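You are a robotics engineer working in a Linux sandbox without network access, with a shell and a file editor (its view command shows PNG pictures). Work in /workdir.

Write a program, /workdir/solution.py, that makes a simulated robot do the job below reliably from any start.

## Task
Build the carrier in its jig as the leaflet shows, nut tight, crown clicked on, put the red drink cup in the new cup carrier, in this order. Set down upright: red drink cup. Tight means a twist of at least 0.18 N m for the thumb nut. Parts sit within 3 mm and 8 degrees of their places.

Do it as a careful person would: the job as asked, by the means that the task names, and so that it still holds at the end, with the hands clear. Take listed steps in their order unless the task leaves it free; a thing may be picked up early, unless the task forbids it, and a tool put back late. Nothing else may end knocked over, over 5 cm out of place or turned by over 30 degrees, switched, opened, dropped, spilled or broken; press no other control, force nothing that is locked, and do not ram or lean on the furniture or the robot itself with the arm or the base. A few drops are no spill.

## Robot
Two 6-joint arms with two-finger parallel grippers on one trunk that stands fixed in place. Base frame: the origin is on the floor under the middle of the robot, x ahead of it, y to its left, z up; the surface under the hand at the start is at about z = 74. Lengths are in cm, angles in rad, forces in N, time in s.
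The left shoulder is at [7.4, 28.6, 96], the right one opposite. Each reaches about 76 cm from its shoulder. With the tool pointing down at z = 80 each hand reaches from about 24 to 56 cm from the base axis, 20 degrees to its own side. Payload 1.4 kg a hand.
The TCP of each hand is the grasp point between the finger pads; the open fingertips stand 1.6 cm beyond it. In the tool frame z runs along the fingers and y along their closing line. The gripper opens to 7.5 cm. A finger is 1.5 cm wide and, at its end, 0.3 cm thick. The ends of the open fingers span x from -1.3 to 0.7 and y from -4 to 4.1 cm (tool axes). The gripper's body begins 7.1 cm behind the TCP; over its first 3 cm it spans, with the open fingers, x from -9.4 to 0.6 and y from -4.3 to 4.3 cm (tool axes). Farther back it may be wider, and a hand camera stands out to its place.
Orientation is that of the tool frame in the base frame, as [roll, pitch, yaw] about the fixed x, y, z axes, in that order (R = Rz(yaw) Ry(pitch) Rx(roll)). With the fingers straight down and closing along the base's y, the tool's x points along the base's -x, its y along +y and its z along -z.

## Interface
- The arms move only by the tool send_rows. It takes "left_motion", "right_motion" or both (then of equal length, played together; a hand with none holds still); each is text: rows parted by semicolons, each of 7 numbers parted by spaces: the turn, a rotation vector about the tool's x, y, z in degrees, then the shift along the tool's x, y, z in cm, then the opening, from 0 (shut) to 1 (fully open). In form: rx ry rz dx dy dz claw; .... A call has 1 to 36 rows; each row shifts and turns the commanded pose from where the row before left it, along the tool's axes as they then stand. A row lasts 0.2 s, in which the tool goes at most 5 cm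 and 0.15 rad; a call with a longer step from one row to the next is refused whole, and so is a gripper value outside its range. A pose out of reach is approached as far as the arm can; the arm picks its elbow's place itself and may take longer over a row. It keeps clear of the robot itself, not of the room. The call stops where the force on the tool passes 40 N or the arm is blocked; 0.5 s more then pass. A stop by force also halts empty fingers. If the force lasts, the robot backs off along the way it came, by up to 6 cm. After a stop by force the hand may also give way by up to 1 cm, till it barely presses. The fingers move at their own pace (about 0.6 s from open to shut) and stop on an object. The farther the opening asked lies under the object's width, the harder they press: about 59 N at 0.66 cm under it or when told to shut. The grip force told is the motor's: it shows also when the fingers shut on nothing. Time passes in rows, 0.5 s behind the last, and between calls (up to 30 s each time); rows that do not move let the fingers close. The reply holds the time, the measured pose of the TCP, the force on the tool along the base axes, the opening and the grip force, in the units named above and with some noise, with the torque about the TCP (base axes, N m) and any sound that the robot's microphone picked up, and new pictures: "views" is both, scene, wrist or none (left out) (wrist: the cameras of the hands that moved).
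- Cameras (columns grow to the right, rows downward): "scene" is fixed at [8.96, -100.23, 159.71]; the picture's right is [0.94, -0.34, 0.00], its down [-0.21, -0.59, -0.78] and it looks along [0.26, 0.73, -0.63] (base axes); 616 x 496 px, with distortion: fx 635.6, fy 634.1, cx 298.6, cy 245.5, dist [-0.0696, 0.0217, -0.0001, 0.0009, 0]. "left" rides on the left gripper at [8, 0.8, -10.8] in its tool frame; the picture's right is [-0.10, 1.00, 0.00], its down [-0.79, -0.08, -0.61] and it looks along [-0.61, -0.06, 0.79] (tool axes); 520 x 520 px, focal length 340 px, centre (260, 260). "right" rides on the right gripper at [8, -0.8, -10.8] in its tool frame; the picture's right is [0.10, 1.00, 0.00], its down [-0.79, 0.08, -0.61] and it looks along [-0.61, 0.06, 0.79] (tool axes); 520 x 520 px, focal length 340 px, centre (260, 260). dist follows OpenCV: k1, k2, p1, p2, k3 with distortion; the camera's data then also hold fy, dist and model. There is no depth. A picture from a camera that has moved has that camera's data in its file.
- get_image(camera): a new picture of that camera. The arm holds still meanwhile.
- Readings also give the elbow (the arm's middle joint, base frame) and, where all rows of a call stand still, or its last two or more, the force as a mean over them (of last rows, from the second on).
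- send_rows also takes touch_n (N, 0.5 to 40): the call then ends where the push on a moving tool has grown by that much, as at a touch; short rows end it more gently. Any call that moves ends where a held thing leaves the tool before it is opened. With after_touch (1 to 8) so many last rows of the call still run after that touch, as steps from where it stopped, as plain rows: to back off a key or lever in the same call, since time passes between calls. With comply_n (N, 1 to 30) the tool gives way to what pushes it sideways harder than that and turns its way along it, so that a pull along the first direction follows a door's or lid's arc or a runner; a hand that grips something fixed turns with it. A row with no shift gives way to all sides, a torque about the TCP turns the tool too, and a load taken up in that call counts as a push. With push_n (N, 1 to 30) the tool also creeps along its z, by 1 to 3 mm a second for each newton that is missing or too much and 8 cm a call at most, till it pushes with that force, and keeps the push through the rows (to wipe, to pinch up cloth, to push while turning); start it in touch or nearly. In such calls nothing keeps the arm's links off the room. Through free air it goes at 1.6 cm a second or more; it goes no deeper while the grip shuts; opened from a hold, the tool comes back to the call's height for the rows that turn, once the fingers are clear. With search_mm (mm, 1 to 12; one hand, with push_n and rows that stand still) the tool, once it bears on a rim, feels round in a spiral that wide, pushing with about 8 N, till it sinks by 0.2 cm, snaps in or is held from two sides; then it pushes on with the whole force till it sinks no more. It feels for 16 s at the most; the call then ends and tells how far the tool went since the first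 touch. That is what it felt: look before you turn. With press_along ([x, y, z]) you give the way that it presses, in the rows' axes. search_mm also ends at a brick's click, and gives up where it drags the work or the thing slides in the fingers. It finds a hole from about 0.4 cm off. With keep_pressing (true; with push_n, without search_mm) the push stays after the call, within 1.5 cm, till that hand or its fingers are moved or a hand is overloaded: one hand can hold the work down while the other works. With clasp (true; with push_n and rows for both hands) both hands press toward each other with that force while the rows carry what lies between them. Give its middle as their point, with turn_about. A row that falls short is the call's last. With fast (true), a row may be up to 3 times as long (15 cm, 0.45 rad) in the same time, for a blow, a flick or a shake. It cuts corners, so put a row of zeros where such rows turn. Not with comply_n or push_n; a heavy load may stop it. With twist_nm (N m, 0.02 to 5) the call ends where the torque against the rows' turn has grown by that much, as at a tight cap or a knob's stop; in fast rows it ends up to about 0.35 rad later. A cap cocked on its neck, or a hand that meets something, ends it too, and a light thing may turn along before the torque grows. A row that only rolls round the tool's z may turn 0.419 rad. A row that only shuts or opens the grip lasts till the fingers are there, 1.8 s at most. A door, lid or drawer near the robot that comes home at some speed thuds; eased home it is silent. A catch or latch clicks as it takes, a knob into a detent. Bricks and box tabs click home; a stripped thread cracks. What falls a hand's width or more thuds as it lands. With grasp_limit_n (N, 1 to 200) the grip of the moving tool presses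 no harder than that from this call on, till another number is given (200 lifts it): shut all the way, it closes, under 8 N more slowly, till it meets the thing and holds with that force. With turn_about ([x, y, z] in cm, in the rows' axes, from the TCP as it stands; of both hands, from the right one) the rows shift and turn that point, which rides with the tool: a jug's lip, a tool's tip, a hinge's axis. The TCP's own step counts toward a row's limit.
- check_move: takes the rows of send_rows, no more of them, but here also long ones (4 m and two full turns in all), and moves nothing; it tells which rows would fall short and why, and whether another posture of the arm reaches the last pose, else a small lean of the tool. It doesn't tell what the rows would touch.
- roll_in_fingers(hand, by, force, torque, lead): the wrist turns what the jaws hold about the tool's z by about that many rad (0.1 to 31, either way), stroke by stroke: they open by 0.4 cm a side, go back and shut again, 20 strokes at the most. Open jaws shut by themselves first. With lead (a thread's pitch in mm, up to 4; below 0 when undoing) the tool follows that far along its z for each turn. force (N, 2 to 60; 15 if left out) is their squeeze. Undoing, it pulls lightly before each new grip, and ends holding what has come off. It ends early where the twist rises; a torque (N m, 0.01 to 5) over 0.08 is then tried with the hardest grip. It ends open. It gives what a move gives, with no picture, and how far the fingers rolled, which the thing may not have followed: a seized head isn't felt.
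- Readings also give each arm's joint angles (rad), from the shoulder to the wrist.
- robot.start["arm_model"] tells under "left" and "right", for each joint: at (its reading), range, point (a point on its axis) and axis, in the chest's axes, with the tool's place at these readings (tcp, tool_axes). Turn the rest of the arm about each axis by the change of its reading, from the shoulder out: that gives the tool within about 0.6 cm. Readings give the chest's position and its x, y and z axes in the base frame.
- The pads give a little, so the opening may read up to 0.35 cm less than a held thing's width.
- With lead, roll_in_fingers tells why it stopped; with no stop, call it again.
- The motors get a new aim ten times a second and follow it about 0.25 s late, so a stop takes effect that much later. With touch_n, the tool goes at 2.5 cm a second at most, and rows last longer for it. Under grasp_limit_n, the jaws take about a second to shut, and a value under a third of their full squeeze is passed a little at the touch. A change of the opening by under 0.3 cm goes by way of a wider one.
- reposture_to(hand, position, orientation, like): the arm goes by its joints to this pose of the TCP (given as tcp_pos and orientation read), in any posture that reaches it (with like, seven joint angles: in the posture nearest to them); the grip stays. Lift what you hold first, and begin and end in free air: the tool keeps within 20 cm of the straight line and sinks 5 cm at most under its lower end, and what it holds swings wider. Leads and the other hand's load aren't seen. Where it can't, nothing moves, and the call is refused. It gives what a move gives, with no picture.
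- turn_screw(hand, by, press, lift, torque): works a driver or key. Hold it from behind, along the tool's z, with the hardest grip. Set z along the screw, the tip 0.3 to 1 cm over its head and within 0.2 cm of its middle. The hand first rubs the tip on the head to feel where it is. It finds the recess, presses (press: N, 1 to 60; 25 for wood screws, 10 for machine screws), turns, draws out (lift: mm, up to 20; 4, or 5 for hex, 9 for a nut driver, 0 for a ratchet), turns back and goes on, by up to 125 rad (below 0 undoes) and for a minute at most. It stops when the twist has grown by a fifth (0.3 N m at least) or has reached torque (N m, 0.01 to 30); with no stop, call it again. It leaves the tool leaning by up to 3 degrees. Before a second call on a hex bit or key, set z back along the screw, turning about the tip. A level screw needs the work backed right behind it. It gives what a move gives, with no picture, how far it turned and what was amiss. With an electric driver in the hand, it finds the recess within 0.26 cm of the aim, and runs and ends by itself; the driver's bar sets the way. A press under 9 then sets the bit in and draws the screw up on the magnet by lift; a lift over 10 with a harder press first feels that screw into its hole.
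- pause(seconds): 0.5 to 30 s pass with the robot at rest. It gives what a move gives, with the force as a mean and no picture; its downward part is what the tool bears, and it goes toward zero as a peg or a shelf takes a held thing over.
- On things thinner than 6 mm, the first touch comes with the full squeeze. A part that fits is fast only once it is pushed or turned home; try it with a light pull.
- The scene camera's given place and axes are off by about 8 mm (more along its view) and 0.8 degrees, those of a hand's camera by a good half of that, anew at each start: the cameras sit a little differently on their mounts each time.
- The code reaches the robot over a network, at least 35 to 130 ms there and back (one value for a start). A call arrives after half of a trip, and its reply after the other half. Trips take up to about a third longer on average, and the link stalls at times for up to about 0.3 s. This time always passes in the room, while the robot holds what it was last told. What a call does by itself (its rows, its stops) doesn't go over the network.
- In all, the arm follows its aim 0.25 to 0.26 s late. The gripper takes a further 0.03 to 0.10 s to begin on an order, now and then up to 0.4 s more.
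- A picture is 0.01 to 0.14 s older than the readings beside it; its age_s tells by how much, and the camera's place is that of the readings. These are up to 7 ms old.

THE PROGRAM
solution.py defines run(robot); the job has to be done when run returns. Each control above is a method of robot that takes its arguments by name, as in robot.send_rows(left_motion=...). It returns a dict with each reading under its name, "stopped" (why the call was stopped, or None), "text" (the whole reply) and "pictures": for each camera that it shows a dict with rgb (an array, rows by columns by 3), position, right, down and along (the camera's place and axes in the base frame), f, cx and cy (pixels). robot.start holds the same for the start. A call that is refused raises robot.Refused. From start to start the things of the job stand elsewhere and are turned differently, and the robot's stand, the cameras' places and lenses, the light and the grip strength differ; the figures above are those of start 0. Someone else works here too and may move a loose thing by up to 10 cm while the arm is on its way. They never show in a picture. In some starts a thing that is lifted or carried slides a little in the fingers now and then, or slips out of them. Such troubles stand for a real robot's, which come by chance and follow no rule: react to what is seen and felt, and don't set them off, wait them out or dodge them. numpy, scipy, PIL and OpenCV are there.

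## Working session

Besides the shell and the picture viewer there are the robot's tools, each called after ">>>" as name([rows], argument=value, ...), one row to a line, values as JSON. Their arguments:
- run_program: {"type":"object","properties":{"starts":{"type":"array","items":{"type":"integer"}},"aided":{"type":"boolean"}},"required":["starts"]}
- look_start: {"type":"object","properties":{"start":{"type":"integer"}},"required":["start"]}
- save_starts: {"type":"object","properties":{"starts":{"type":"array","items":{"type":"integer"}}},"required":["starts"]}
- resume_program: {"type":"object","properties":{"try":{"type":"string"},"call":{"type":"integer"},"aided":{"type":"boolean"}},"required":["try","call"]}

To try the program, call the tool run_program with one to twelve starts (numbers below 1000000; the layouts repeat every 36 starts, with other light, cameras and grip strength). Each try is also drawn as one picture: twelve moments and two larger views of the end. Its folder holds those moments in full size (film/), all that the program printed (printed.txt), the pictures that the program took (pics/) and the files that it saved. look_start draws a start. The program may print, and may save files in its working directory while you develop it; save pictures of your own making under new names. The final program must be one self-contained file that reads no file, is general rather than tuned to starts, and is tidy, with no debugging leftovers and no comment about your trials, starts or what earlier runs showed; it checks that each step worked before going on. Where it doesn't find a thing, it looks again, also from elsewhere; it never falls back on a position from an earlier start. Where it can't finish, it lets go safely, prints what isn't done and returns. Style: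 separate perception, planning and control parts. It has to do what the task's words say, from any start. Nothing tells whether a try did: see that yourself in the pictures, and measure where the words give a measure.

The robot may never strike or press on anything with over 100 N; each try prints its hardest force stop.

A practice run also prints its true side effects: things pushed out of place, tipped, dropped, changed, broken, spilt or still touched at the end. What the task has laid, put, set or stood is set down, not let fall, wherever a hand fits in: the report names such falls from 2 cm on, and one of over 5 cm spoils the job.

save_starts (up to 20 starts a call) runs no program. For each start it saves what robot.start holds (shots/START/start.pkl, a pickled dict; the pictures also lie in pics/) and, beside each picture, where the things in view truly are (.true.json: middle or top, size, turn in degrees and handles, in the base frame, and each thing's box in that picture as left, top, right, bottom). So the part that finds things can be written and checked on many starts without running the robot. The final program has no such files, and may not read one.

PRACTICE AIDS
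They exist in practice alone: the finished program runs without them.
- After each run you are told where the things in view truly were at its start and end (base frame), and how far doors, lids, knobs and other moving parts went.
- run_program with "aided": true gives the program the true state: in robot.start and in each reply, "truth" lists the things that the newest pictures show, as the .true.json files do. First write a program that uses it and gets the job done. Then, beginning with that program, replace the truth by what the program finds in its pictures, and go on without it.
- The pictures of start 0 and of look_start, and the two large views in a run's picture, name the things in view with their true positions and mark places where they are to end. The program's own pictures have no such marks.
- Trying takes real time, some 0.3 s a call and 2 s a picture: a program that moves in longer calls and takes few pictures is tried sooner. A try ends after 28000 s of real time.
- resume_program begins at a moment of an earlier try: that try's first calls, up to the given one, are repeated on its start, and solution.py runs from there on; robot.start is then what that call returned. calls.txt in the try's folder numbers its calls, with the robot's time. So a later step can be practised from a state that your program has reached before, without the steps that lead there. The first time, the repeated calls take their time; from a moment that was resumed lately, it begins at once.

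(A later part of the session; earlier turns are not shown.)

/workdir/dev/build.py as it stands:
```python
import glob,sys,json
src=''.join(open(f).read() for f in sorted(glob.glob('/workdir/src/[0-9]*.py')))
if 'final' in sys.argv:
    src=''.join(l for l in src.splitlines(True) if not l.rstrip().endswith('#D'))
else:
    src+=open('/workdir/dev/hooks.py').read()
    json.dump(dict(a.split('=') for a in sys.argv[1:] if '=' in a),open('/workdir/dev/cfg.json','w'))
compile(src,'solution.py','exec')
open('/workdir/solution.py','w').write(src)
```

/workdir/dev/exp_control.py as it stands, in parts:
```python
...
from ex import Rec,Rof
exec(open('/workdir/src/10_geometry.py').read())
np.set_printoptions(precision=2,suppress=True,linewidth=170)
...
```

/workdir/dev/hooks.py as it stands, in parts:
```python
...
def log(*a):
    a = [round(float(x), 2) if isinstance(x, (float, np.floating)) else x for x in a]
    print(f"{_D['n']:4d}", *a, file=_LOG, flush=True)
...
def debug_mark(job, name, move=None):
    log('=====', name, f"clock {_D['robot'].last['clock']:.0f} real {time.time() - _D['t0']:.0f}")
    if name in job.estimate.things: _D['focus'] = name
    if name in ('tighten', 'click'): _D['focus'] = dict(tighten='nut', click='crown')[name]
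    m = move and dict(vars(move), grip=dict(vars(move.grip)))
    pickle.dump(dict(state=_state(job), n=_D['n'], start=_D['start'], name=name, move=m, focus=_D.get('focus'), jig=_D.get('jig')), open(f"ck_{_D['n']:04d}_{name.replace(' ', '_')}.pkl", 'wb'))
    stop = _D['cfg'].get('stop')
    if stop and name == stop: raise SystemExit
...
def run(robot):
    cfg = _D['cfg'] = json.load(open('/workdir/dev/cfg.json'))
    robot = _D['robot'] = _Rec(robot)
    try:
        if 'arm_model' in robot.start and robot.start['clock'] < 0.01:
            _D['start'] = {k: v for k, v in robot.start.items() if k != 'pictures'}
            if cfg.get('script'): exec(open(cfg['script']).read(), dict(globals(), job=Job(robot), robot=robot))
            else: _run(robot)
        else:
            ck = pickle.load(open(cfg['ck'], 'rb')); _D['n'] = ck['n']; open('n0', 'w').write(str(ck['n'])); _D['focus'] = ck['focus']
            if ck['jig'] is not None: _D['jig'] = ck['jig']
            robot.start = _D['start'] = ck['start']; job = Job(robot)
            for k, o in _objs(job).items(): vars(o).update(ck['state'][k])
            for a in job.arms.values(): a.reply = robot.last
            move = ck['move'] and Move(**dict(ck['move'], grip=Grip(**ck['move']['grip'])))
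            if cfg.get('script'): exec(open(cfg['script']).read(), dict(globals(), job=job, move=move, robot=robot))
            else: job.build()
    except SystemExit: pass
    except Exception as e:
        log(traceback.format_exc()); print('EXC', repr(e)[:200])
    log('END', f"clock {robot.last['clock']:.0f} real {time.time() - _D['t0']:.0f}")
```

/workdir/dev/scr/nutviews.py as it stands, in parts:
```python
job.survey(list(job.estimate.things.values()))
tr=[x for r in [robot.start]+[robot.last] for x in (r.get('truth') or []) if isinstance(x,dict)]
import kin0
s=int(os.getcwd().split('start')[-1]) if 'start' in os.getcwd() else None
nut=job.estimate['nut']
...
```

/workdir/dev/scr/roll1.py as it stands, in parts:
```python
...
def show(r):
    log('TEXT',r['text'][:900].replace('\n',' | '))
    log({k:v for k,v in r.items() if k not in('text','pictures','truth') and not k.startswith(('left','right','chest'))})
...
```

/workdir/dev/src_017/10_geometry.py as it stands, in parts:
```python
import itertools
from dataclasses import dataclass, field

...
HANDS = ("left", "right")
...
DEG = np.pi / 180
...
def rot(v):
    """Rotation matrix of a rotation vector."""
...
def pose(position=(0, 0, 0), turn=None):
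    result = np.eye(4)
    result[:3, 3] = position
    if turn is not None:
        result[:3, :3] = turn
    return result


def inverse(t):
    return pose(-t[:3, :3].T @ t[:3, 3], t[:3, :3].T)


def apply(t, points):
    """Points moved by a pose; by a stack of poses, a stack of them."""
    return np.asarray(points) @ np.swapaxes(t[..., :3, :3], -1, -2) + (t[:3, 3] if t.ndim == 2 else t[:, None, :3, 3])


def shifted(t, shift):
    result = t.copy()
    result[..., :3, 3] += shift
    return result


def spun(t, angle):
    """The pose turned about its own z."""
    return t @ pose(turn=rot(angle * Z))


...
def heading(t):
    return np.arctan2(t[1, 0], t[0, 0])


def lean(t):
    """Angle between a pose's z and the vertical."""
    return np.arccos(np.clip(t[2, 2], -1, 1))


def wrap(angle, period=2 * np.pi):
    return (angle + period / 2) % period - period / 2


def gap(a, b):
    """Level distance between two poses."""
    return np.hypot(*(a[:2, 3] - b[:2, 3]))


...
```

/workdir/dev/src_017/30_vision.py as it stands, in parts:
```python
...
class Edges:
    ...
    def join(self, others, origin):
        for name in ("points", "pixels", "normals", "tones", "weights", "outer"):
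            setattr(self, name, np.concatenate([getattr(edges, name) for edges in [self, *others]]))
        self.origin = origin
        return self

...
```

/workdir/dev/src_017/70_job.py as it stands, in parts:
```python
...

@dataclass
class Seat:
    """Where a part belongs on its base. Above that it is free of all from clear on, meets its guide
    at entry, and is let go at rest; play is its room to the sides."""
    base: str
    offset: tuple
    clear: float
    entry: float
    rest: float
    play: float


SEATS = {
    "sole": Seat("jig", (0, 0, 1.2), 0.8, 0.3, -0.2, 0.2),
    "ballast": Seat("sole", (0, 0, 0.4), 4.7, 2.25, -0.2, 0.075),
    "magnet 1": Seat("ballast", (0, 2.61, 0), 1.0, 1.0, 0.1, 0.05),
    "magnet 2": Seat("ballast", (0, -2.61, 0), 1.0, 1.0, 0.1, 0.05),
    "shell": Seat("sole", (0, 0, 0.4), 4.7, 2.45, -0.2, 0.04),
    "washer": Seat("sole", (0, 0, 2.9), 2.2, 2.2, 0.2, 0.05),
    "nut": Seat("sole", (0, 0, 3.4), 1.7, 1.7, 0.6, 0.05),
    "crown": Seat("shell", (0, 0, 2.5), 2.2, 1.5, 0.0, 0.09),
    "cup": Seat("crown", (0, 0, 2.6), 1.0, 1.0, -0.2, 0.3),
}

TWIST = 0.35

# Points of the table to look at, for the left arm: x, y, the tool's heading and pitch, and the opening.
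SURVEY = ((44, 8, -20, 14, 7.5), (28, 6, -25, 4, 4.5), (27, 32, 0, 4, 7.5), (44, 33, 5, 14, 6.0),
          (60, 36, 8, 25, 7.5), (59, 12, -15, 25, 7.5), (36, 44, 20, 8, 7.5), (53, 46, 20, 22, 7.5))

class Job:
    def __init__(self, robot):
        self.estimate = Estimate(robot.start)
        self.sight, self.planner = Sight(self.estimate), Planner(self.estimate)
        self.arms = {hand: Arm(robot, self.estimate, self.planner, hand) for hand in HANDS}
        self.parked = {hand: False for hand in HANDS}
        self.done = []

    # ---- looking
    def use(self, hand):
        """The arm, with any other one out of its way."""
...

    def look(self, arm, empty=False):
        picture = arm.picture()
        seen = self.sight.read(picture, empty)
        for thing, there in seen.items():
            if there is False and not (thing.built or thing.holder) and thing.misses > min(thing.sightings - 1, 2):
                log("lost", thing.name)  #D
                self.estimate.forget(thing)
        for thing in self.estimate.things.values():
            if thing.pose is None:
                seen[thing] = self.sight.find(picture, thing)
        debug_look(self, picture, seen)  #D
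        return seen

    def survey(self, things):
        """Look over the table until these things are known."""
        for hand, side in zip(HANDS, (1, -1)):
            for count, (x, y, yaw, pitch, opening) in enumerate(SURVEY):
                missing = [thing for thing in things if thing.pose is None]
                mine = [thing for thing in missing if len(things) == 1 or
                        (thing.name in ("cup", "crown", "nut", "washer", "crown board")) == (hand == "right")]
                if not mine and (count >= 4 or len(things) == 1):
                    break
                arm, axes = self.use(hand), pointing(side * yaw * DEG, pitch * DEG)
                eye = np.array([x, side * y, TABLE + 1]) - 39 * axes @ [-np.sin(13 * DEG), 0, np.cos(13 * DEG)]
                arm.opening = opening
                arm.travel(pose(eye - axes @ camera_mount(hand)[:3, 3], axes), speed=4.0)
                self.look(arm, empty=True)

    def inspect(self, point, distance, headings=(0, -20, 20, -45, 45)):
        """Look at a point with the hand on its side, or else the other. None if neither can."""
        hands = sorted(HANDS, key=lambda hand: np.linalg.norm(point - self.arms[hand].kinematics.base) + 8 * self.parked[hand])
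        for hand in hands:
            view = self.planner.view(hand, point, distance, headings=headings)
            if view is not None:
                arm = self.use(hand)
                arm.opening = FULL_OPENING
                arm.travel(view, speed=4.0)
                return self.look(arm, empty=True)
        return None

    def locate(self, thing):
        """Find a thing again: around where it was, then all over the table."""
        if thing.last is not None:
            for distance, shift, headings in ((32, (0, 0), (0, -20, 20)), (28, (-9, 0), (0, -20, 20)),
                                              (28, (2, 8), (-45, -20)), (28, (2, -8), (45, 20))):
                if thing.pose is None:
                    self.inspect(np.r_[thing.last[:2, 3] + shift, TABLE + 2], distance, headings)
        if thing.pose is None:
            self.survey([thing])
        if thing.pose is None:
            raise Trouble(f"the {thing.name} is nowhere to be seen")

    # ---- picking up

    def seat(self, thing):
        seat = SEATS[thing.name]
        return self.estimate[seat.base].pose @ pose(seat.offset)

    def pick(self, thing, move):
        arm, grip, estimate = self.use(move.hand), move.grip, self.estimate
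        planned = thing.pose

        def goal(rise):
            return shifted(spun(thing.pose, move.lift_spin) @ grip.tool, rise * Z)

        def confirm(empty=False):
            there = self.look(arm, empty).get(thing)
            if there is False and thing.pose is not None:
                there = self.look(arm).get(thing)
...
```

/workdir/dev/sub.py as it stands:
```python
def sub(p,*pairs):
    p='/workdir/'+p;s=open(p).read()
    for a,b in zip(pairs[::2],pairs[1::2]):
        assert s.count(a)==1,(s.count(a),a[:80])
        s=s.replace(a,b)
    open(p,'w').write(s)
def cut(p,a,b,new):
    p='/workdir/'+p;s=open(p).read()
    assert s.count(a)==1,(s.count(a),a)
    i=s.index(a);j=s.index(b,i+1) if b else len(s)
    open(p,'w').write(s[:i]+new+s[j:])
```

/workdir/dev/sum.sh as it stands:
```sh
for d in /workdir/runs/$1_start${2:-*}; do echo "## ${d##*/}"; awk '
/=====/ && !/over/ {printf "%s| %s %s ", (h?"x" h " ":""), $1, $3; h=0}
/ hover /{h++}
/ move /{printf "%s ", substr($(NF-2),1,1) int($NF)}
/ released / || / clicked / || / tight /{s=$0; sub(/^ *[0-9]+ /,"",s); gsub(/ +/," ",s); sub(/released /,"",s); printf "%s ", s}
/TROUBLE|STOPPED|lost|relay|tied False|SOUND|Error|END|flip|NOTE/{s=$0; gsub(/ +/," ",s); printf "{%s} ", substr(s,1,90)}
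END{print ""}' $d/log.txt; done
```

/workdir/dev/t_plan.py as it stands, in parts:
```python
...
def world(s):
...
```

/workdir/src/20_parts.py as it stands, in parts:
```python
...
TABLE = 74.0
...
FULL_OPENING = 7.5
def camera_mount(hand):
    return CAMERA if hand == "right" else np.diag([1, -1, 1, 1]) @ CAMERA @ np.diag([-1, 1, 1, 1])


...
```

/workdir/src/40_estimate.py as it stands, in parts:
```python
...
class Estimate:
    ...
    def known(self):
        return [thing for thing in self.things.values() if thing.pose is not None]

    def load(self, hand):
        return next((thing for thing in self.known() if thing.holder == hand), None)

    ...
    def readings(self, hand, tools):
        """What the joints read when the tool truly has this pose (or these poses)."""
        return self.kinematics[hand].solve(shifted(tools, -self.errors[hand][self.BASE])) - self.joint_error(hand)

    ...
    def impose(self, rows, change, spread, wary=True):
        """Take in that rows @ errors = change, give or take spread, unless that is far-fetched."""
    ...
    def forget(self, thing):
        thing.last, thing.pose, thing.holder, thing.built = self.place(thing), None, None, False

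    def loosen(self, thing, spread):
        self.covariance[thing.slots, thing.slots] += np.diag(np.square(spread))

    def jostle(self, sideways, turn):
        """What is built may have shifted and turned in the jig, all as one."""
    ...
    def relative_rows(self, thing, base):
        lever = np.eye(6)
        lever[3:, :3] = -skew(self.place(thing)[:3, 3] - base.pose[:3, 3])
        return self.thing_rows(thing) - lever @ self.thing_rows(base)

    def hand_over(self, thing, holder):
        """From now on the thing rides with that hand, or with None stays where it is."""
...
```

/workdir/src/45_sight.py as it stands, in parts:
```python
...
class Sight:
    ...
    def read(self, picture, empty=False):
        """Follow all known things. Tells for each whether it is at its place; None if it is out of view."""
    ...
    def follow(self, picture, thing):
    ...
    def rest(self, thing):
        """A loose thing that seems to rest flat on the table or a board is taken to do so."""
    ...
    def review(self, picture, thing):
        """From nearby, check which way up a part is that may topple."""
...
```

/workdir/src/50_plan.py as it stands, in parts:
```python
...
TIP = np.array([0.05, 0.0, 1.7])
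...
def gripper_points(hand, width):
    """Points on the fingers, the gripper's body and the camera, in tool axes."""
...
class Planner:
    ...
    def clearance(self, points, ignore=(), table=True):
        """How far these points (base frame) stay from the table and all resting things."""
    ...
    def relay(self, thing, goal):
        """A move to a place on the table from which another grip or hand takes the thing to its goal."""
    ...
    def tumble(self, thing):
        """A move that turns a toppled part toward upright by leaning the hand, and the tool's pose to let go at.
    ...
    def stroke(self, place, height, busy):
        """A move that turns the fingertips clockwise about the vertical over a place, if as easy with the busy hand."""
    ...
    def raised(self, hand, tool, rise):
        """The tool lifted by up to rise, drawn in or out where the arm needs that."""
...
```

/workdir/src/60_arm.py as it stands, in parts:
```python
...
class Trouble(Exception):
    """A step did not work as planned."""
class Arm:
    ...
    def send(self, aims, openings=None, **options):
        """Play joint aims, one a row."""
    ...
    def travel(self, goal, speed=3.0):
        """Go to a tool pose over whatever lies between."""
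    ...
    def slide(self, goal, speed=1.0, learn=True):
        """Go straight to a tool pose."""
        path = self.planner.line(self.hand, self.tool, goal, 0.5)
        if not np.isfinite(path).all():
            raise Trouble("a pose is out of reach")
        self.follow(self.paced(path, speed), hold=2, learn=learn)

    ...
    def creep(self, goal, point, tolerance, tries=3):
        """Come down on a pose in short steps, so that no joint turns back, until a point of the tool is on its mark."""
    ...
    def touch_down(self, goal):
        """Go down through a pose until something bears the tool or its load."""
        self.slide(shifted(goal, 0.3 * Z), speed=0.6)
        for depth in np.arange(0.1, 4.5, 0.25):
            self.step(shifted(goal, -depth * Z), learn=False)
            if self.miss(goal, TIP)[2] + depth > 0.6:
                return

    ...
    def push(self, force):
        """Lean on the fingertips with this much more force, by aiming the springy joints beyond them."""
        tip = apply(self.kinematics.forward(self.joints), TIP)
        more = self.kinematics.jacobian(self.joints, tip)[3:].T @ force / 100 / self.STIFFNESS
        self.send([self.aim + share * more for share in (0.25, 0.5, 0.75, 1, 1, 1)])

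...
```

```bash
cd /workdir/dev; python3 - <<'EOF'
from sub import *
cut('src/70_job.py','@dataclass\nclass Seat:','# Points of the table','''@dataclass
class Seat:
    """Where a part belongs on its base, and heights over that: it is free of all from clear on, meets its guide
    at entry, is let go at rest, and counts as put in below home. play is its room to the sides."""
    base: str
    offset: tuple
    clear: float
    entry: float
    rest: float
    home: float
    play: float


SEATS = {
    "sole": Seat("jig", (0, 0, 1.2), 0.8, 0.3, -0.3, 0.22, 0.2),
    "ballast": Seat("sole", (0, 0, 0.4), 4.7, 2.25, -0.2, 0.35, 0.075),
    "magnet 1": Seat("ballast", (0, 2.61, 0), 1.0, 1.0, -0.1, 0.5, 0.05),
    "magnet 2": Seat("ballast", (0, -2.61, 0), 1.0, 1.0, -0.1, 0.5, 0.05),
    "shell": Seat("sole", (0, 0, 0.4), 4.7, 2.45, -0.2, 0.3, 0.04),
    "washer": Seat("sole", (0, 0, 2.9), 2.2, 2.2, 0.2, 0.5, 0.05),
    "nut": Seat("sole", (0, 0, 3.4), 1.7, 1.7, 0.6, 1.2, 0.05),
    "crown": Seat("shell", (0, 0, 2.6), 2.1, 1.4, -0.1, 0.6, 0.09),
    "cup": Seat("crown", (0, 0, 2.6), 1.0, 1.0, -0.2, 0.6, 0.15),
}

# The twist (N m) by which the nut is made tight, over what its free run takes.
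TWIST = 0.35

''')
sub('src/70_job.py',
'''        self.done = []
''','''        self.done, self.mishaps = [], 0
''',
'''    def look(self, arm, empty=False):
        picture = arm.picture()
        seen = self.sight.read(picture, empty)
        for thing, there in seen.items():
            if there is False and not (thing.built or thing.holder) and thing.misses > min(thing.sightings - 1, 2):
                log("lost", thing.name)  #D
                self.estimate.forget(thing)
''','''    def look(self, arm, empty=False, review=None):
        """Take a picture, follow what is known and look for the rest. Tells which things were at their places."""
        picture = arm.picture()
        seen = self.sight.read(picture, empty)
        if review and review.shape.waist:
            self.sight.review(picture, review)
        for thing, there in seen.items():
            fixed = thing.built or thing.holder or (thing.name == "jig" and self.estimate["sole"].built)
            if there is False and not fixed and thing.pose is not None and thing.misses > min(thing.sightings - 1, 2):
                log("lost", thing.name)  #D
                self.estimate.forget(thing)
''')
cut('src/70_job.py','    def inspect(',None,'''    def inspect(self, point, distance, headings=(0, -20, 20, -45, 45)):
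        """Look at a point with the hand on its side, or else the other."""
        hands = sorted(HANDS, key=lambda hand: np.linalg.norm(point - self.arms[hand].kinematics.base) + 8 * self.parked[hand])
        for hand in hands:
            view = self.planner.view(hand, point, distance, headings=headings)
            if view is not None:
                arm = self.use(hand)
                arm.opening = FULL_OPENING
                arm.travel(view, speed=4.0)
                return self.look(arm, empty=True)
        return {}

    def locate(self, thing):
        """Make sure that a thing is known: look around where it was, then all over the table."""
        if thing.last is not None:
            for distance, shift, headings in ((30, (0, 0), (0, -20, 20)), (28, (-9, 0), (0, -20, 20)),
                                              (28, (2, 8), (-45, -20)), (28, (2, -8), (45, 20)),
                                              (28, (8, 0), (0, -20, 20)), (23, (0, 0), (-45, 45))):
                if thing.pose is None:
                    self.inspect(np.r_[thing.last[:2, 3] + shift, TABLE + 2], distance, headings)
        if thing.pose is None:
            self.survey([thing])
        if thing.pose is None:
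            raise Trouble(f"the {thing.name} is nowhere to be seen")

    def verify(self, thing):
        """Have a close look at a thing, from other sides too if need be; forget it if it does not show."""
        for headings in ((0, -20, 20), (-45, -20), (45, 20)):
            if thing.pose is None or self.inspect(thing.pose[:3, 3], 21 + thing.shape.height, headings).get(thing):
                return
        if thing.pose is not None:
            self.estimate.forget(thing)

    def watch(self, arm, thing):
        """Look at a held thing, which may have slid in the fingers."""
        for slack in (0.1, 1.0, 2.5, 5.0):
            if arm.width < 0.2:
                break
            self.estimate.loosen(thing, slack * np.array([3 * DEG, 4 * DEG, 3 * DEG, 0.15, 0.04, 0.25]))
            if self.look(arm).get(thing) is not False:
                return
        raise Trouble(f"the {thing.name} has slipped")

    # ---- where parts belong

    def seat(self, thing):
        seat = SEATS[thing.name]
        if self.estimate[seat.base].pose is None:
            raise Trouble(f"the {seat.base} is not where it was")
        return self.estimate[seat.base].pose @ pose(seat.offset)

    def offset(self, thing):
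        """From the thing's seat to the thing."""
        return self.estimate.place(thing)[:3, 3] - self.seat(thing)[:3, 3]

    def seated(self, thing):
        if thing.pose is None:
            return False
        seat, shape, miss = SEATS[thing.name], thing.shape, inverse(self.seat(thing)) @ thing.pose
        turn = abs(wrap(heading(miss), shape.period)) if shape.period else 0
        log("  seated?", thing.name, miss[:3, 3] * 10, lean(miss) / DEG, turn / DEG)  #D
        return (np.hypot(*miss[:2, 3]) < seat.play + 0.2 and turn < 7 * DEG and lean(miss) < 12 * DEG
                and -0.5 < miss[2, 3] + shape.radius * lean(miss) < seat.home)

    def tie(self, thing):
        """Take in that a thing sits on its seat."""
        seat, parts = SEATS[thing.name], [0, 1, 3, 4, 5]
        spread = np.array([0.3 * DEG, 0.3 * DEG, 0, 0.6 * seat.play, 0.6 * seat.play, 0.02])
        change = np.r_[np.cross(thing.pose[:3, 2], self.seat(thing)[:3, 2]), -self.offset(thing)]
        self.estimate.impose(self.estimate.relative_rows(thing, self.estimate[seat.base])[parts], change[parts], spread[parts])

    # ---- picking up and setting down

    def pick(self, thing, move):
        arm, grip, estimate = self.use(move.hand), move.grip, self.estimate
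        planned = thing.pose

        def goal(rise):
            return shifted(spun(thing.pose, move.lift_spin) @ grip.tool, rise * Z)

        def confirm(empty=False, review=None):
            there = self.look(arm, empty, review).get(thing)
            if there is False and thing.pose is not None:
                there = self.look(arm).get(thing)
            if there is False and thing.pose is not None:
                estimate.forget(thing)
            if thing.pose is None or gap(thing.pose, planned) > 1.5 or thing.pose[:3, 2] @ planned[:3, 2] < 0.95 or \\
                    abs(thing.pose[2, 3] - planned[2, 3]) > 1.0 or thing.sightings < 2:
                raise Trouble(f"the {thing.name} is not as it was")
            return there

        over = apply(thing.pose, thing.shape.points)[:, 2].max() - apply(goal(0), TIP)[2]
        arm.opening = max(grip.approach, 4.5)
        arm.travel(self.planner.raised(arm.hand, goal(over), 6))
        confirm(empty=True, review=thing)
        arm.opening = grip.approach
        arm.slide(goal(over + 3), speed=1.5)
        confirm(review=thing)
        arm.slide(goal(over + 1.1))
        if not confirm():
            estimate.forget(thing)
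            raise Trouble(f"the {thing.name} does not show under the hand")
        arm.creep(goal(over + 0.2), TIP, 0.2)
        arm.slide(goal(-0.1), speed=0.5, learn=False)
        for _ in range(2):
            if arm.miss(goal(0), TIP)[2] > 0.12:
                arm.push(-2 * Z)
        confirm()
        log("before grip", arm.miss(goal(0), TIP) * 10, arm.force)  #D
        estimate.hand_over(thing, arm.hand)
        arm.grip(0)
        log("gripped", arm.width, arm.force)  #D
        if abs(arm.width - grip.width) > min(0.4, 0.55 * grip.width):
            estimate.forget(thing)
            raise Trouble(f"the fingers missed the {thing.name}")
        estimate.loosen(thing, [2 * DEG, 1 * DEG, 2 * DEG, 0.06, 0.25, 0.04])
        touch = apply(spun(np.eye(4), move.lift_spin) @ grip.tool, TIP)
        rows = np.zeros((1, len(estimate.covariance)))
        rows[0, thing.slots] = np.r_[np.cross(thing.pose[:3, :3] @ touch, Y), Y]
        estimate.impose(rows, -apply(thing.pose, touch)[1:2], [0.04 if grip.width > 1 else 0.1], wary=False)
        self.look(arm)
        arm.slide(shifted(arm.tool, 2.5 * Z), speed=0.8)
        self.watch(arm, thing)

    def holding(self, thing, move, place, rise):
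        """The tool's pose at which the held thing is level and by rise over a place."""
        turn = heading(spun(place, move.set_spin) @ move.grip.tool @ thing.pose)
        if thing.shape.period:
            turn -= wrap(turn - heading(place), thing.shape.period)
        return pose(place[:3, 3] + rise * Z, rot(turn * Z)) @ inverse(thing.pose)

    def insert(self, thing, move):
        """Bring a held part over its seat, lower it until it goes in, and let go."""
        arm, seat, estimate = self.arms[move.hand], SEATS[thing.name], self.estimate

        def goal(rise, aside=0.0):
            return shifted(self.holding(thing, move, self.seat(thing), rise), aside)

        def press(rise, aside=0.0):
            arm.slide(goal(rise, aside), speed=0.4, learn=False)
            estimate.jostle(0.08, 0.4 * DEG)
            self.watch(arm, thing)
            log("pressed", self.offset(thing) * 10, arm.force)  #D
            return self.offset(thing)[2]

        arm.travel(self.planner.raised(arm.hand, goal(seat.clear + 1.0), 2.5), speed=1.5 if thing.name == "cup" else 2.5)
        self.watch(arm, thing)
        arm.slide(goal(seat.clear + 1.0))
        self.watch(arm, thing)
        debug_mark(self, "over " + thing.name, move)  #D
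        for attempt in range(10):
            aside = (attempt > 2) * 0.04 * attempt ** 0.7 * rot(2.4 * attempt * Z) @ X
            if attempt or seat.clear > seat.entry:
                arm.slide(goal(seat.entry + 1.1, aside), speed=0.7)
                self.watch(arm, thing)
            fingers = apply(goal(max(seat.rest, 0)), gripper_points(arm.hand, arm.width))
            if self.planner.clearance(fingers) < -0.3:
                raise Trouble(f"the {thing.name} sits badly in the fingers")
            arm.creep(goal(seat.entry + 0.25, aside), thing.pose[:3, 3], 0.5 * seat.play + 0.06)
            log("hover", self.offset(thing) * 10, arm.force)  #D
            if press(max(seat.entry - 0.9, seat.rest), aside) < max(seat.entry - 0.4, 0.17):
                break
        else:
            raise Trouble(f"the {thing.name} does not go in")
        if seat.entry - 0.9 > seat.rest:
            press(seat.rest)
        thing.built = True
        estimate.jostle(0.06, 0.3 * DEG)
        if not self.release(arm, thing, move.grip.release):
            self.verify(thing)

    def release(self, arm, thing, opening, falls=False):
        """Let go and rise over the thing. True if it is then seen at its place."""
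        self.estimate.hand_over(thing, None)
        self.estimate.loosen(thing, [1.5 * DEG] * 3 + [0.08, 0.08, 0.4])
        arm.grip(opening)
        over = apply(thing.pose, thing.shape.points)[:, 2].max() - apply(arm.tool, TIP)[2]
        arm.slide(shifted(arm.tool, (over + 1.5) * Z), speed=0.8)
        arm.opening = FULL_OPENING
        arm.slide(self.planner.raised(arm.hand, arm.tool, 6 if falls else 2), speed=0.8)
        if falls:
            self.estimate.forget(thing)
        return self.look(arm).get(thing)

    def set_down(self, thing, tool, falls=False):
        """Put a held thing on the table, with the tool at this pose. falls: it will settle otherwise than it is held."""
        arm = self.arms[thing.holder]
        arm.travel(shifted(tool, 2.0 * Z), speed=1.5 if thing.name == "cup" else 2.5)
        self.look(arm)
        arm.touch_down(shifted(tool, (TABLE - apply(tool @ thing.pose, thing.shape.points)[:, 2].min()) * Z))
        self.release(arm, thing, arm.width + 1.4, falls)

    def recover(self):
        """After a mishap: set down what a hand still holds, and lift the hands clear."""
        for arm in self.arms.values():
            thing = self.estimate.load(arm.hand)
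            if thing:
                arm.grip(0)
            if thing and arm.width > 0.2:
                arm.slide(self.planner.raised(arm.hand, arm.tool, 3), speed=0.8)
                tool = self.planner.aside(thing)
                if tool is not None and self.mishaps % 3:
                    self.set_down(thing, tool, falls=True)
                    continue
                arm.touch_down(arm.tool)
            if thing:
                self.estimate.forget(thing)
            if not self.parked[arm.hand]:
                arm.grip(min(arm.width + 1.2, FULL_OPENING))
                arm.slide(self.planner.raised(arm.hand, arm.tool, 6))

    # ---- the steps

    def mount(self, thing):
        """One go at bringing a part to its seat or nearer to that. True once it is seen to sit there."""
        self.locate(self.estimate["jig"])
        self.locate(thing)
        if not thing.built and self.seated(thing):
            self.verify(thing)
        if thing.pose is not None and not self.seated(thing):
            thing.built = False
            self.carry(thing)
        thing.built = self.seated(thing)
        if thing.built and thing.name not in ("nut", "crown"):
            self.tie(thing)
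        return thing.built

    def carry(self, thing):
        """Take a part to its seat; one that has toppled or is badly placed for that, first to another place on the table."""
        if thing.shape.waist and lean(thing.pose) > 25 * DEG:
            move, tool = self.planner.tumble(thing)
            if move is None:
                raise Trouble(f"no grip stands the {thing.name} up")
            log("flip", move.hand, lean(thing.pose) / DEG, lean(tool @ inverse(move.grip.tool)) / DEG, tool[:3, 3])  #D
            self.pick(thing, move)
            return self.set_down(thing, tool, falls=True)
        moves = self.planner.moves(thing, thing.pose, self.seat(thing))
        direct = moves[min(self.mishaps // 2, len(moves) - 1)] if moves else None
        if direct is None or direct.cost > 6:
            cost, move, place = self.planner.relay(thing, self.seat(thing))
            if move and (direct is None or cost < direct.cost):
                log("relay", move.hand, place[:3, 3], cost, direct and direct.cost)  #D
                self.pick(thing, move)
                return self.set_down(thing, self.holding(thing, move, place, 0))
        if direct is None:
            self.estimate.forget(thing)
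            raise Trouble(f"no grip brings the {thing.name} to its place")
        log("move", thing.name, direct.hand, direct.cost, np.arccos(-direct.grip.tool[2, 2]) / DEG)  #D
        self.pick(thing, direct)
        self.insert(thing, direct)

    def busy(self):
        return next((hand for hand in HANDS if not self.parked[hand]), None)

    def tighten(self, nut):
        """Run the nut down stroke by stroke; turn slowly near its seat, until the twist has grown by TWIST."""
        debug_mark(self, "tighten")  #D
        move = self.planner.stroke(self.seat(nut), 0.4, self.busy())
        arm, estimate, idle, heights = self.use(move.hand), self.estimate, [], []
        log("stroke", move.hand, move.cost, np.arccos(-move.grip.tool[2, 2]) / DEG, (move.lift_spin - move.set_spin) / DEG)  #D

        def goal(spin, rise=0.0):
            return pose(nut.pose[:3, 3] + rise * Z, rot(spin * Z)) @ move.grip.tool

        def turn(first, last):
            stalled = len(heights) > 4 and heights[-5] - heights[-1] < 0.05 and heights[-1] > 0.3
            spins = np.linspace(first, last, int(abs(first - last) / (7 * DEG)) + 2)[1:]
            tools = np.array([goal(spin, -0.5 if stalled else -0.1) for spin in spins])
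            arm.follow(estimate.readings(arm.hand, tools), hold=1, learn=False)
            return arm.torque[2] - (np.median(idle) if len(idle) > 2 else 0.08)

        arm.opening = move.grip.approach
        arm.travel(goal(move.lift_spin, 2.5))
        self.look(arm)
        twist = 0.0
        while twist < TWIST:
            if len(heights) > 60:
                raise Trouble("the nut does not get tight")
            arm.slide(goal(move.lift_spin), speed=3.5)
            estimate.loosen(nut, [0.3 * DEG] * 3 + [0.03, 0.03, 0.05])
            estimate.jostle(0.1, 0.3 * DEG)
            self.look(arm)
            if nut.misses > 3:
                estimate.forget(nut)
                raise Trouble("the nut is not on the stud")
            for _ in range(2):
                if np.linalg.norm(arm.miss(goal(move.lift_spin), TIP)) > 0.18:
                    arm.step(goal(move.lift_spin))
            heights.append(self.offset(nut)[2])
            near = heights[-1] < 0.2 or (heights[-1] < 0.35 and twist > 0.12)
            arm.grip(0, 200 if near else 20)
            log("stroke", self.offset(nut) * 10, arm.width, arm.force)  #D
            if abs(arm.width - move.grip.width) > 0.5:
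                raise Trouble("the fingers missed the nut")
            if near:
                spin, twist, loaded = move.lift_spin, 0.0, 0.0
                while spin > move.set_spin and loaded < 20 * DEG and twist < TWIST:
                    step = 8 * DEG if twist < 0.07 else max((TWIST - twist) / 8, 1.5 * DEG)
                    twist, spin, loaded = turn(spin, spin - step), spin - step, loaded + step * (twist >= 0.07)
                    log("  twist", spin / DEG, twist, (arm.aim - arm.joints)[5] / DEG, arm.width)  #D
            else:
                twist = min(turn(move.lift_spin, move.set_spin), 0.9 * TWIST)
                idle.append(arm.torque[2])
                log("  twist", twist)  #D
                if twist > 0.15 and heights[-1] > 0.35:
                    turn(move.set_spin, move.lift_spin)
            arm.grip(move.grip.release)
        arm.slide(shifted(arm.tool, 3.5 * Z))
        there = self.look(arm).get(nut)
        log("tight", self.offset(nut) * 10)  #D
        return there is not False and self.offset(nut)[2] < 0.3

    def click(self, crown):
        """Press the crown home with the shut fingertips on the floor of its pocket. True if it has snapped in."""
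        debug_mark(self, "click")  #D
        move = self.planner.stroke(self.seat(crown), 2.6, self.busy())
        arm, spin = self.use(move.hand), (move.lift_spin + move.set_spin) / 2

        def goal(rise):
            return pose(crown.pose[:3, 3] + rise * Z, rot(spin * Z)) @ move.grip.tool

        def snapped():
            return any("snap" in sound or "click" in sound for sound in arm.sounds)

        arm.opening, arm.sounds = 0, []
        arm.travel(goal(2.5))
        self.look(arm)
        arm.slide(goal(-0.3), speed=0.6, learn=False)
        aim = arm.aim
        for count in range(6):
            arm.push(-5 * Z)
            log("push", arm.force, (arm.tool - goal(0))[:3, 3] * 10)  #D
            if count and snapped():
                break
        arm.send([arm.aim + share * (aim - arm.aim) for share in (0.25, 0.5, 0.75, 1)])
        arm.slide(goal(2.5))
        arm.opening = FULL_OPENING
        self.estimate.loosen(crown, [2 * DEG, 2 * DEG, 0, 0.1, 0.1, 0.3])
        self.estimate.jostle(0.08, 0.4 * DEG)
        self.look(arm)
        log("clicked", self.offset(crown) * 10, lean(crown.pose) / DEG)  #D
        home = self.seated(crown) and (snapped() or self.offset(crown)[2] < 0.08)
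        if home:
            self.tie(crown)
        return home

    def fit(self, thing):
        """Mount a part and make it fast, with fresh tries after mishaps."""
        finish, self.mishaps = {"nut": self.tighten, "crown": self.click}.get(thing.name), 0
        why, upset = f"the {thing.name} does not stay in its place", False
        for _ in range(16):
            try:
                if upset:
                    self.recover()
                upset = False
                if self.mount(thing) and (finish is None or finish(thing)):
                    return
            except (Trouble, np.linalg.LinAlgError) as trouble:
                log("TROUBLE", trouble)  #D
                why, upset, self.mishaps = str(trouble), True, self.mishaps + 1
        raise Trouble(why)

    def build(self):
        if not self.done and not self.estimate.known():  #D
          self.survey(list(self.estimate.things.values()))
        for name in list(SEATS)[len(self.done):]:
            debug_mark(self, name)  #D
            self.fit(self.estimate[name])
            self.done.append(name)

    def withdraw(self):
        """Leave the hands empty and clear of the work."""
        for _ in range(4):
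            try:
                if any(map(self.estimate.load, HANDS)) or self.mishaps:
                    self.recover()
                return self.use(None)
            except Trouble:
                self.mishaps += 1


def run(robot):
    job = Job(robot)
    try:
        job.build()
    except Trouble as trouble:
        print(f"Not done: {', '.join(name for name in SEATS if name not in job.done)} ({trouble}).")
    job.withdraw()
''')
sub('dev/hooks.py',"            else: job.build()\n","            else: job.build(); job.withdraw()\n")
EOF
cat > t_flip.py <<'EOF'
from t_plan import *
for s,R in ((18,rot(np.pi*X)),(30,rot(-147*DEG*Z)@rot(np.pi/2*Y))):
    E=world(s);P=Planner(E);t=E['nut'];c=t.pose[:3,3]
    t.pose=pose((c[0],c[1],75.6),R) if s==18 else pose((c[0],c[1],75.36),R)@pose(-.8*Z)
    for k in range(3):
        t0=time.time();m,tool=P.tumble(t)
        if m is None: print(s,'none');break
        a=t.pose@m.grip.tool;e=tool@inverse(m.grip.tool)
        print(s,m.hand,'lean',np.arccos(-a[2,2])/DEG//1,np.arccos(-tool[2,2])/DEG//1,'tilt',lean(t.pose)/DEG//1,lean(e)/DEG//1,e[:3,3],e[:3,2],f'{time.time()-t0:.1f}s')
        if lean(e)<.5: break
        w=apply(e,1.05*Z);t.pose=pose((w[0],w[1],75.36),rot(np.arctan2(e[1,2],e[0,2])*Z)@rot(np.pi/2*Y))@pose(-1.05*Z) if lean(e)<2.5 else e
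# lying magnets at all headings
E=world(1);P=Planner(E);t=E['magnet 1']
for p in ((30,14),(55,22),(24,0),(60,-25)):
  o=''
  for h in range(0,180,30):
    t.pose=pose((*p,74.8),rot(h*DEG*Z)@rot(np.pi/2*Y))@pose(-Z);m,tool=P.tumble(t)
    o+=' none' if m is None else f' {m.hand[0]}{lean(tool@inverse(m.grip.tool))/DEG:.0f}'
  print(p,o)
EOF
python3 build.py; time python3 t_flip.py
```

```text
18 left lean 43.0 35.0 tilt 180.0 102.0 [31.55  0.45 75.65] [-0.75 -0.63 -0.21] 0.2s
18 right lean 43.0 35.0 tilt 90.0 11.0 [25.16 -5.95 74.16] [-0.2  -0.07  0.98] 0.2s
30 right lean 0.0 0.0 tilt 90.0 90.0 [37.56  0.47 75.36] [-0.77 -0.64  0.  ] 0.2s
30 right lean 43.0 35.0 tilt 90.0 11.0 [29.17 -8.   74.16] [-0.21 -0.    0.98] 0.2s
(30, 14)  l12 l12 r168 r168 l162 l168
(55, 22)  none none l168 l12 l19 l19
(24, 0)  r12 l12 l12 none r168 r168
(60, -25)  r161 r168 r168 none r12 r12
real	0m5.247s
user	0m5.115s
sys	0m0.081s
```

```bash
cd /workdir/dev; python3 - <<'EOF'
from sub import *
sub('src/70_job.py',
'''        if not self.done and not self.estimate.known():  #D
          self.survey(list(self.estimate.things.values()))
''','',
'''    try:
        job.build()
''','''    try:
        job.survey(list(job.estimate.things.values()))
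        job.build()
''',
'''                arm.opening = opening
                arm.travel(pose(eye - axes @ camera_mount(hand)[:3, 3], axes), speed=4.0)
                self.look(arm, empty=True)
''','''                arm.opening = opening
                with contextlib.suppress(Trouble):
                    arm.travel(pose(eye - axes @ camera_mount(hand)[:3, 3], axes), speed=4.0)
                self.look(arm, empty=True)
''')
sub('src/10_geometry.py','import itertools\nfrom dataclasses import dataclass, field','import contextlib\nimport itertools\nfrom dataclasses import dataclass')
open('sum.sh','w').write(r'''for d in /workdir/runs/$1_start${2:-*}; do echo "## ${d##*/}"; awk '
/=====/ && !/over/ {printf "%s%s| %s %s ", (h>1?"x" h " ":""), q, $1, substr($3,1,4); h=0; q=""}
/ hover /{h++}
/ move /{printf "%s ", substr($(NF-2),1,1) int($NF)}
/ seated\? /{s=$0; sub(/.*\[/,"",s); sub(/\]/,"",s); n=split(s,a," "); q=sprintf("(%.1f %.1f %.0f) ",sqrt(a[1]^2+a[2]^2),a[3],a[4])}
/ tight /{s=$0; sub(/.*\[/,"",s); sub(/\]/,"",s); n=split(s,a," "); printf "z%.1f ",a[3]}
/SOUND/{s=$0; gsub(/.*: .|.}/,"",s); printf "<%s %s> ", $1, s; next}
/TROUBLE|lost|relay|Error|END|flip|NOTE/ && !/lost (sole|crown) board/{s=$0; gsub(/ +/," ",s); sub(/TROUBLE (the )?/,"!",s); printf "{%s} ", substr(s,2,80)}
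END{print q}' $d/log.txt; done
''')
EOF
python3 build.py
```

```text
(no output)
```

>>> run_program(starts=[18,30,3,26], aided=true)

```text
start 18: the program ran to its end; ended at 807 s after 480 calls; force stops 0; side effects: none; picture: runs/021_start18/film.png
truly, at the start (base frame, cm): carrier jig middle [49.5, -5.0, 74.8], turned -90.0 degrees; carrier sole middle [55.0, 25.2, 77.7], turned -86.0 degrees; ballast weight middle [42.8, 23.8, 75.7], turned -86.0 degrees; sensor magnet middle [37.2, -3.0, 75.0], turned 160.0 degrees; sensor magnet middle [32.6, 14.5, 75.0], turned -16.0 degrees; carrier shell middle [56.5, 11.5, 77.2], turned -86.0 degrees; washer middle [39.9, -18.4, 76.2], turned -94.0 degrees; thumb nut middle [31.5, -25.1, 74.8], turned 153.0 degrees; carrier crown middle [58.9, -29.6, 76.8], turned 94.0 degrees; red drink cup middle [41.8, -44.2, 78.1], turned -9.0 degrees; new cup carrier top [59.1, -29.6, 77.6], turned 94.0 degrees; crown parts board middle [46.7, -22.4, 75.0], turned -94.0 degrees; sole parts board middle [50.8, 17.9, 74.6], turned -86.0 degrees
truly, at the end (base frame, cm): carrier jig middle [49.5, -5.0, 74.8], turned -90.0 degrees; carrier sole middle [50.3, -5.0, 77.7], turned -90.0 degrees; ballast weight middle [49.6, -4.9, 76.1], turned -90.0 degrees; sensor magnet middle [49.6, -2.4, 76.6], turned -127.0 degrees; sensor magnet middle [49.5, -7.2, 77.2], turned 21.0 degrees; carrier shell middle [56.5, 11.5, 77.2], turned -86.0 degrees; washer middle [39.9, -18.4, 76.2], turned -94.0 degrees; thumb nut middle [31.5, -25.1, 74.8], turned 153.0 degrees; carrier crown middle [58.9, -29.6, 76.8], turned 94.0 degrees; red drink cup middle [41.8, -44.2, 78.1], turned -9.0 degrees; new cup carrier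 top [59.1, -29.6, 77.6], turned 94.0 degrees; crown parts board middle [46.7, -22.4, 75.0], turned -94.0 degrees
Not done: magnet 2, shell, washer, nut, crown, cup (no grip stands the magnet 2 up).

start 30: the program ran to its end; ended at 1174 s after 697 calls; force stops 0; side effects: none; picture: runs/021_start30/film.png
truly, at the start (base frame, cm): carrier jig middle [49.5, 15.0, 74.8], turned -90.0 degrees; carrier sole middle [52.8, 52.0, 77.7], turned -71.0 degrees; ballast weight middle [41.3, 47.6, 75.7], turned -71.0 degrees; sensor magnet middle [32.5, 37.1, 75.0], turned 169.0 degrees; sensor magnet middle [37.5, 18.7, 75.0], turned -80.0 degrees; carrier shell middle [57.6, 39.1, 77.2], turned -71.0 degrees; washer middle [47.5, -2.6, 76.2], turned -83.0 degrees; thumb nut middle [42.2, -10.9, 75.2], turned -57.0 degrees; carrier crown middle [68.6, -13.9, 76.5], turned -1.0 degrees; red drink cup middle [38.0, -24.8, 78.1], turned 115.0 degrees; new cup carrier top [68.6, -14.0, 77.3], turned -1.0 degrees; sole parts board middle [50.5, 43.9, 74.6], turned -71.0 degrees; crown parts board middle [54.9, -5.2, 75.0], turned -83.0 degrees
truly, at the end (base frame, cm): carrier jig middle [49.5, 15.0, 74.8], turned -90.0 degrees; carrier shell middle [49.6, 15.1, 77.6], turned -69.0 degrees; carrier crown middle [49.6, 15.1, 80.0], turned 9.0 degrees; red drink cup middle [49.5, 15.1, 85.0], turned 178.0 degrees; new cup carrier top [49.6, 15.1, 80.8], turned 9.0 degrees; sole parts board middle [50.5, 43.9, 74.6], turned -71.0 degrees

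start 3: the program ran to its end; ended at 460 s after 283 calls; force stops 0; side effects: none; picture: runs/021_start3/film.png
truly, at the start (base frame, cm): carrier jig middle [39.5, 5.0, 74.8], turned -90.0 degrees; carrier sole middle [42.0, 40.3, 77.7], turned -82.0 degrees; ballast weight middle [30.0, 38.0, 75.7], turned -82.0 degrees; sensor magnet middle [19.6, 17.5, 75.0], turned 134.0 degrees; sensor magnet middle [21.9, 38.5, 75.0], turned 65.0 degrees; carrier shell middle [44.4, 26.7, 77.2], turned -82.0 degrees; washer middle [30.6, -9.3, 76.2], turned -94.0 degrees; thumb nut middle [21.1, -3.1, 74.8], turned -43.0 degrees; carrier crown middle [50.2, -22.5, 76.7], turned -163.0 degrees; red drink cup middle [30.4, -29.0, 78.1], turned -151.0 degrees; new cup carrier top [50.3, -22.6, 77.5], turned -163.0 degrees; crown parts board middle [37.4, -13.3, 75.0], turned -94.0 degrees; sole parts board middle [38.3, 32.7, 74.6], turned -82.0 degrees
truly, at the end (base frame, cm): carrier jig middle [39.5, 5.0, 74.8], turned -90.0 degrees; carrier sole middle [40.2, 4.9, 77.7], turned -90.0 degrees; ballast weight middle [39.4, 4.9, 76.1], turned 90.0 degrees; sensor magnet middle [39.3, 7.7, 77.1], turned 168.0 degrees; carrier shell middle [44.4, 26.7, 77.2], turned -82.0 degrees; washer middle [30.6, -9.3, 76.2], turned -94.0 degrees; thumb nut middle [21.1, -3.1, 74.8], turned -43.0 degrees; carrier crown middle [50.2, -22.5, 76.7], turned -163.0 degrees; red drink cup middle [30.4, -29.0, 78.1], turned -151.0 degrees; new cup carrier top [50.3, -22.6, 77.5], turned -163.0 degrees; sole parts board middle [38.3, 32.7, 74.6], turned -82.0 degrees; crown parts board middle [37.4, -13.3, 75.0], turned -94.0 degrees
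Not done: magnet 2, shell, washer, nut, crown, cup (no grip stands the magnet 2 up).

start 26: the program ran to its end; ended at 1597 s after 770 calls; force stops 0; side effects: cc ballast on the floor; picture: runs/021_start26/film.png
truly, at the start (base frame, cm): carrier jig middle [54.5, -5.0, 74.8], turned -90.0 degrees; carrier sole middle [60.6, 29.4, 77.7], turned -100.0 degrees; ballast weight middle [48.4, 31.1, 75.7], turned -100.0 degrees; sensor magnet middle [39.1, 0.7, 75.0], turned -75.0 degrees; sensor magnet middle [37.9, 28.8, 75.0], turned 86.0 degrees; carrier shell middle [58.5, 15.7, 77.2], turned -100.0 degrees; washer middle [46.5, -20.7, 76.2], turned -114.0 degrees; thumb nut middle [49.4, -46.5, 74.8], turned 110.0 degrees; carrier crown middle [40.3, -35.9, 75.8], turned 79.0 degrees; red drink cup middle [59.9, -47.0, 78.1], turned 11.0 degrees; new cup carrier top [40.3, -35.9, 76.6], turned 79.0 degrees; crown parts board middle [51.5, -26.7, 75.0], turned -114.0 degrees; sole parts board middle [54.6, 23.4, 74.6], turned -100.0 degrees
truly, at the end (base frame, cm): carrier jig middle [54.5, -5.0, 74.8], turned -90.0 degrees; carrier sole middle [55.4, -5.0, 77.8], turned -90.0 degrees; ballast weight middle [28.9, 4.0, 0.5], turned 79.0 degrees; sensor magnet middle [39.1, 0.7, 75.0], turned -75.0 degrees; sensor magnet middle [37.9, 28.8, 75.0], turned 86.0 degrees; carrier shell middle [58.5, 15.7, 77.2], turned -100.0 degrees; washer middle [46.5, -20.7, 76.2], turned -114.0 degrees; thumb nut middle [49.4, -46.5, 74.8], turned 110.0 degrees; carrier crown middle [40.3, -35.9, 75.8], turned 79.0 degrees; red drink cup middle [60.1, -47.0, 78.1], turned 9.0 degrees; new cup carrier top [40.3, -35.9, 76.6], turned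 79.0 degrees; crown parts board middle [51.5, -26.7, 75.0], turned -114.0 degrees; sole parts board middle [54.6, 23.4, 74.6], turned -100.0 degrees
Not done: ballast, magnet 1, magnet 2, shell, washer, nut, crown, cup (the ballast is nowhere to be seen).
```

```bash
cd /workdir/dev; bash sum.sh 021 | cut -c1-1500
```

```text
## 021_start18
| 20 sole l28 {132 !sole does not go in} r13 {149 lost magnet 1} {150 !row 6 steps farther than a row can; nothing moved} r13 x12 (0.5 0.4 0) | 199 ball l28 {202 lost magnet 1} {206 lost washer} (1.0 0.2 0) | 236 magn {236 flip right 97.6 175.6 [29.74 -9.99 75.88]} {239 !magnet 1 is not as it was} r13 {261 !magnet 1 sits badly in the fingers} r3 x3 (1.2 -0.2 1) | 346 magn r13 {351 !magnet 2 is not as it was} r28 {389 !magnet 2 sits badly in the fingers} r8 {421 !magnet 2 sits badly in the fingers} {452 !no grip stands the magnet 2 up} {454 !no grip stands the magnet 2 up} {456 !no grip stands the magnet 2 up} {458 !no grip stands the magnet 2 up} {460 !no grip stands the magnet 2 up} {462 !no grip stands the magnet 2 up} {464 !no grip stands the magnet 2 up} {466 !no grip stands the magnet 2 up} {468 !no grip stands the magnet 2 up} {470 !no grip stands the magnet 2 up} {472 !no grip stands the magnet 2 up} {474 !no grip stands the magnet 2 up} {476 !no grip stands the magnet 2 up} {479 END clock 807 real 759} (1.9 7.3 92) 
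## 021_start26
| 28 sole l33 x8 (0.1 0.7 0) | 122 ball {122 relay left [29. 4. 74.] 3.73 None} <161 thud, thud> {164 !no grip brings the ballast to its place} r28 {205 lost ballast} {205 !ballast is not as it was} {253 !ballast is nowhere to be seen} {301 !ballast is nowhere to be seen} {349 !ballast is nowhere to be seen} {397 !ballast is nowhere to be seen} {411 !no grip brings the ballast to its place} {453 !ballast is nowhere to be seen} {495 !no grip brings the ballast to its place} {541 !ballast is nowhere to be seen} {581 !no grip brings the ballast to its place} {623 !no grip brings the ballast to its place} {671 !ballast is nowhere to be seen} {719 !ballast is nowhere to be seen} {767 !ballast is nowhere to be seen} {770 END clock 1597 real 1406} (64.1 -1.1 6) 
## 021_start3
| 20 sole l3 (0.6 0.6 0) | 53 ball l3 (0.7 0.5 0) | 93 magn l2 {100 !magnet 1 is not as it was} l2 {111 !magnet 1 is not as it was} l7 (0.7 0.2 1) | 147 magn l27 {167 !magnet 2 sits badly in the fingers} r8 {199 !magnet 2 sits badly in the fingers} r3 {231 !magnet 2 sits badly in the fingers} {256 !no grip stands the magnet 2 up} {258 !no grip stands the magnet 2 up} {260 !no grip stands the magnet 2 up} {262 !no grip stands the magnet 2 up} {264 !no grip stands the magnet 2 up} {266 !no grip stands the magnet 2 up} {268 !no grip stands the magnet 2 up} {270 !no grip stands the magnet 2 up} {272 !no grip stands the magnet 2 up} {274 !no grip stands the magnet 2 up} {276 !no grip stands the magnet 2 up} {278 !no grip stands the magnet 2 up} {280 !no grip stands the magnet 2 up} {283 END clock 460 real 425} (5.5 12.6 101) 
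## 021_start30
| 22 sole l13 (0.3 0.4 0) | 56 ball l3 {96 lost magnet 1} (0.8 0.5 1) | 96 magn l3 (0.2 -0.9 1) | 130 magn l3 (1.2 -0.5 1) | 167 shel l8 (1.5 -0.7 0) | 201 wash l13 (0.7 2.3 0) | 243 nut {243 flip right 90.02 12.02 [ 33.5 -15.58 76.1 ]} l18 (2.2 9.2 1) | 305 tigh z-0.5 | 565 crow r25 {584 !crown is not as it was} r29 {588 !a pose is out of reach} r37 x2 (0.7 1.3 0) | 648 clic <653 snap> (0.2 0.2 0) | 657 cup l33 {697 END clock 1174 real 1308} (1.0 0.3 2) 
```

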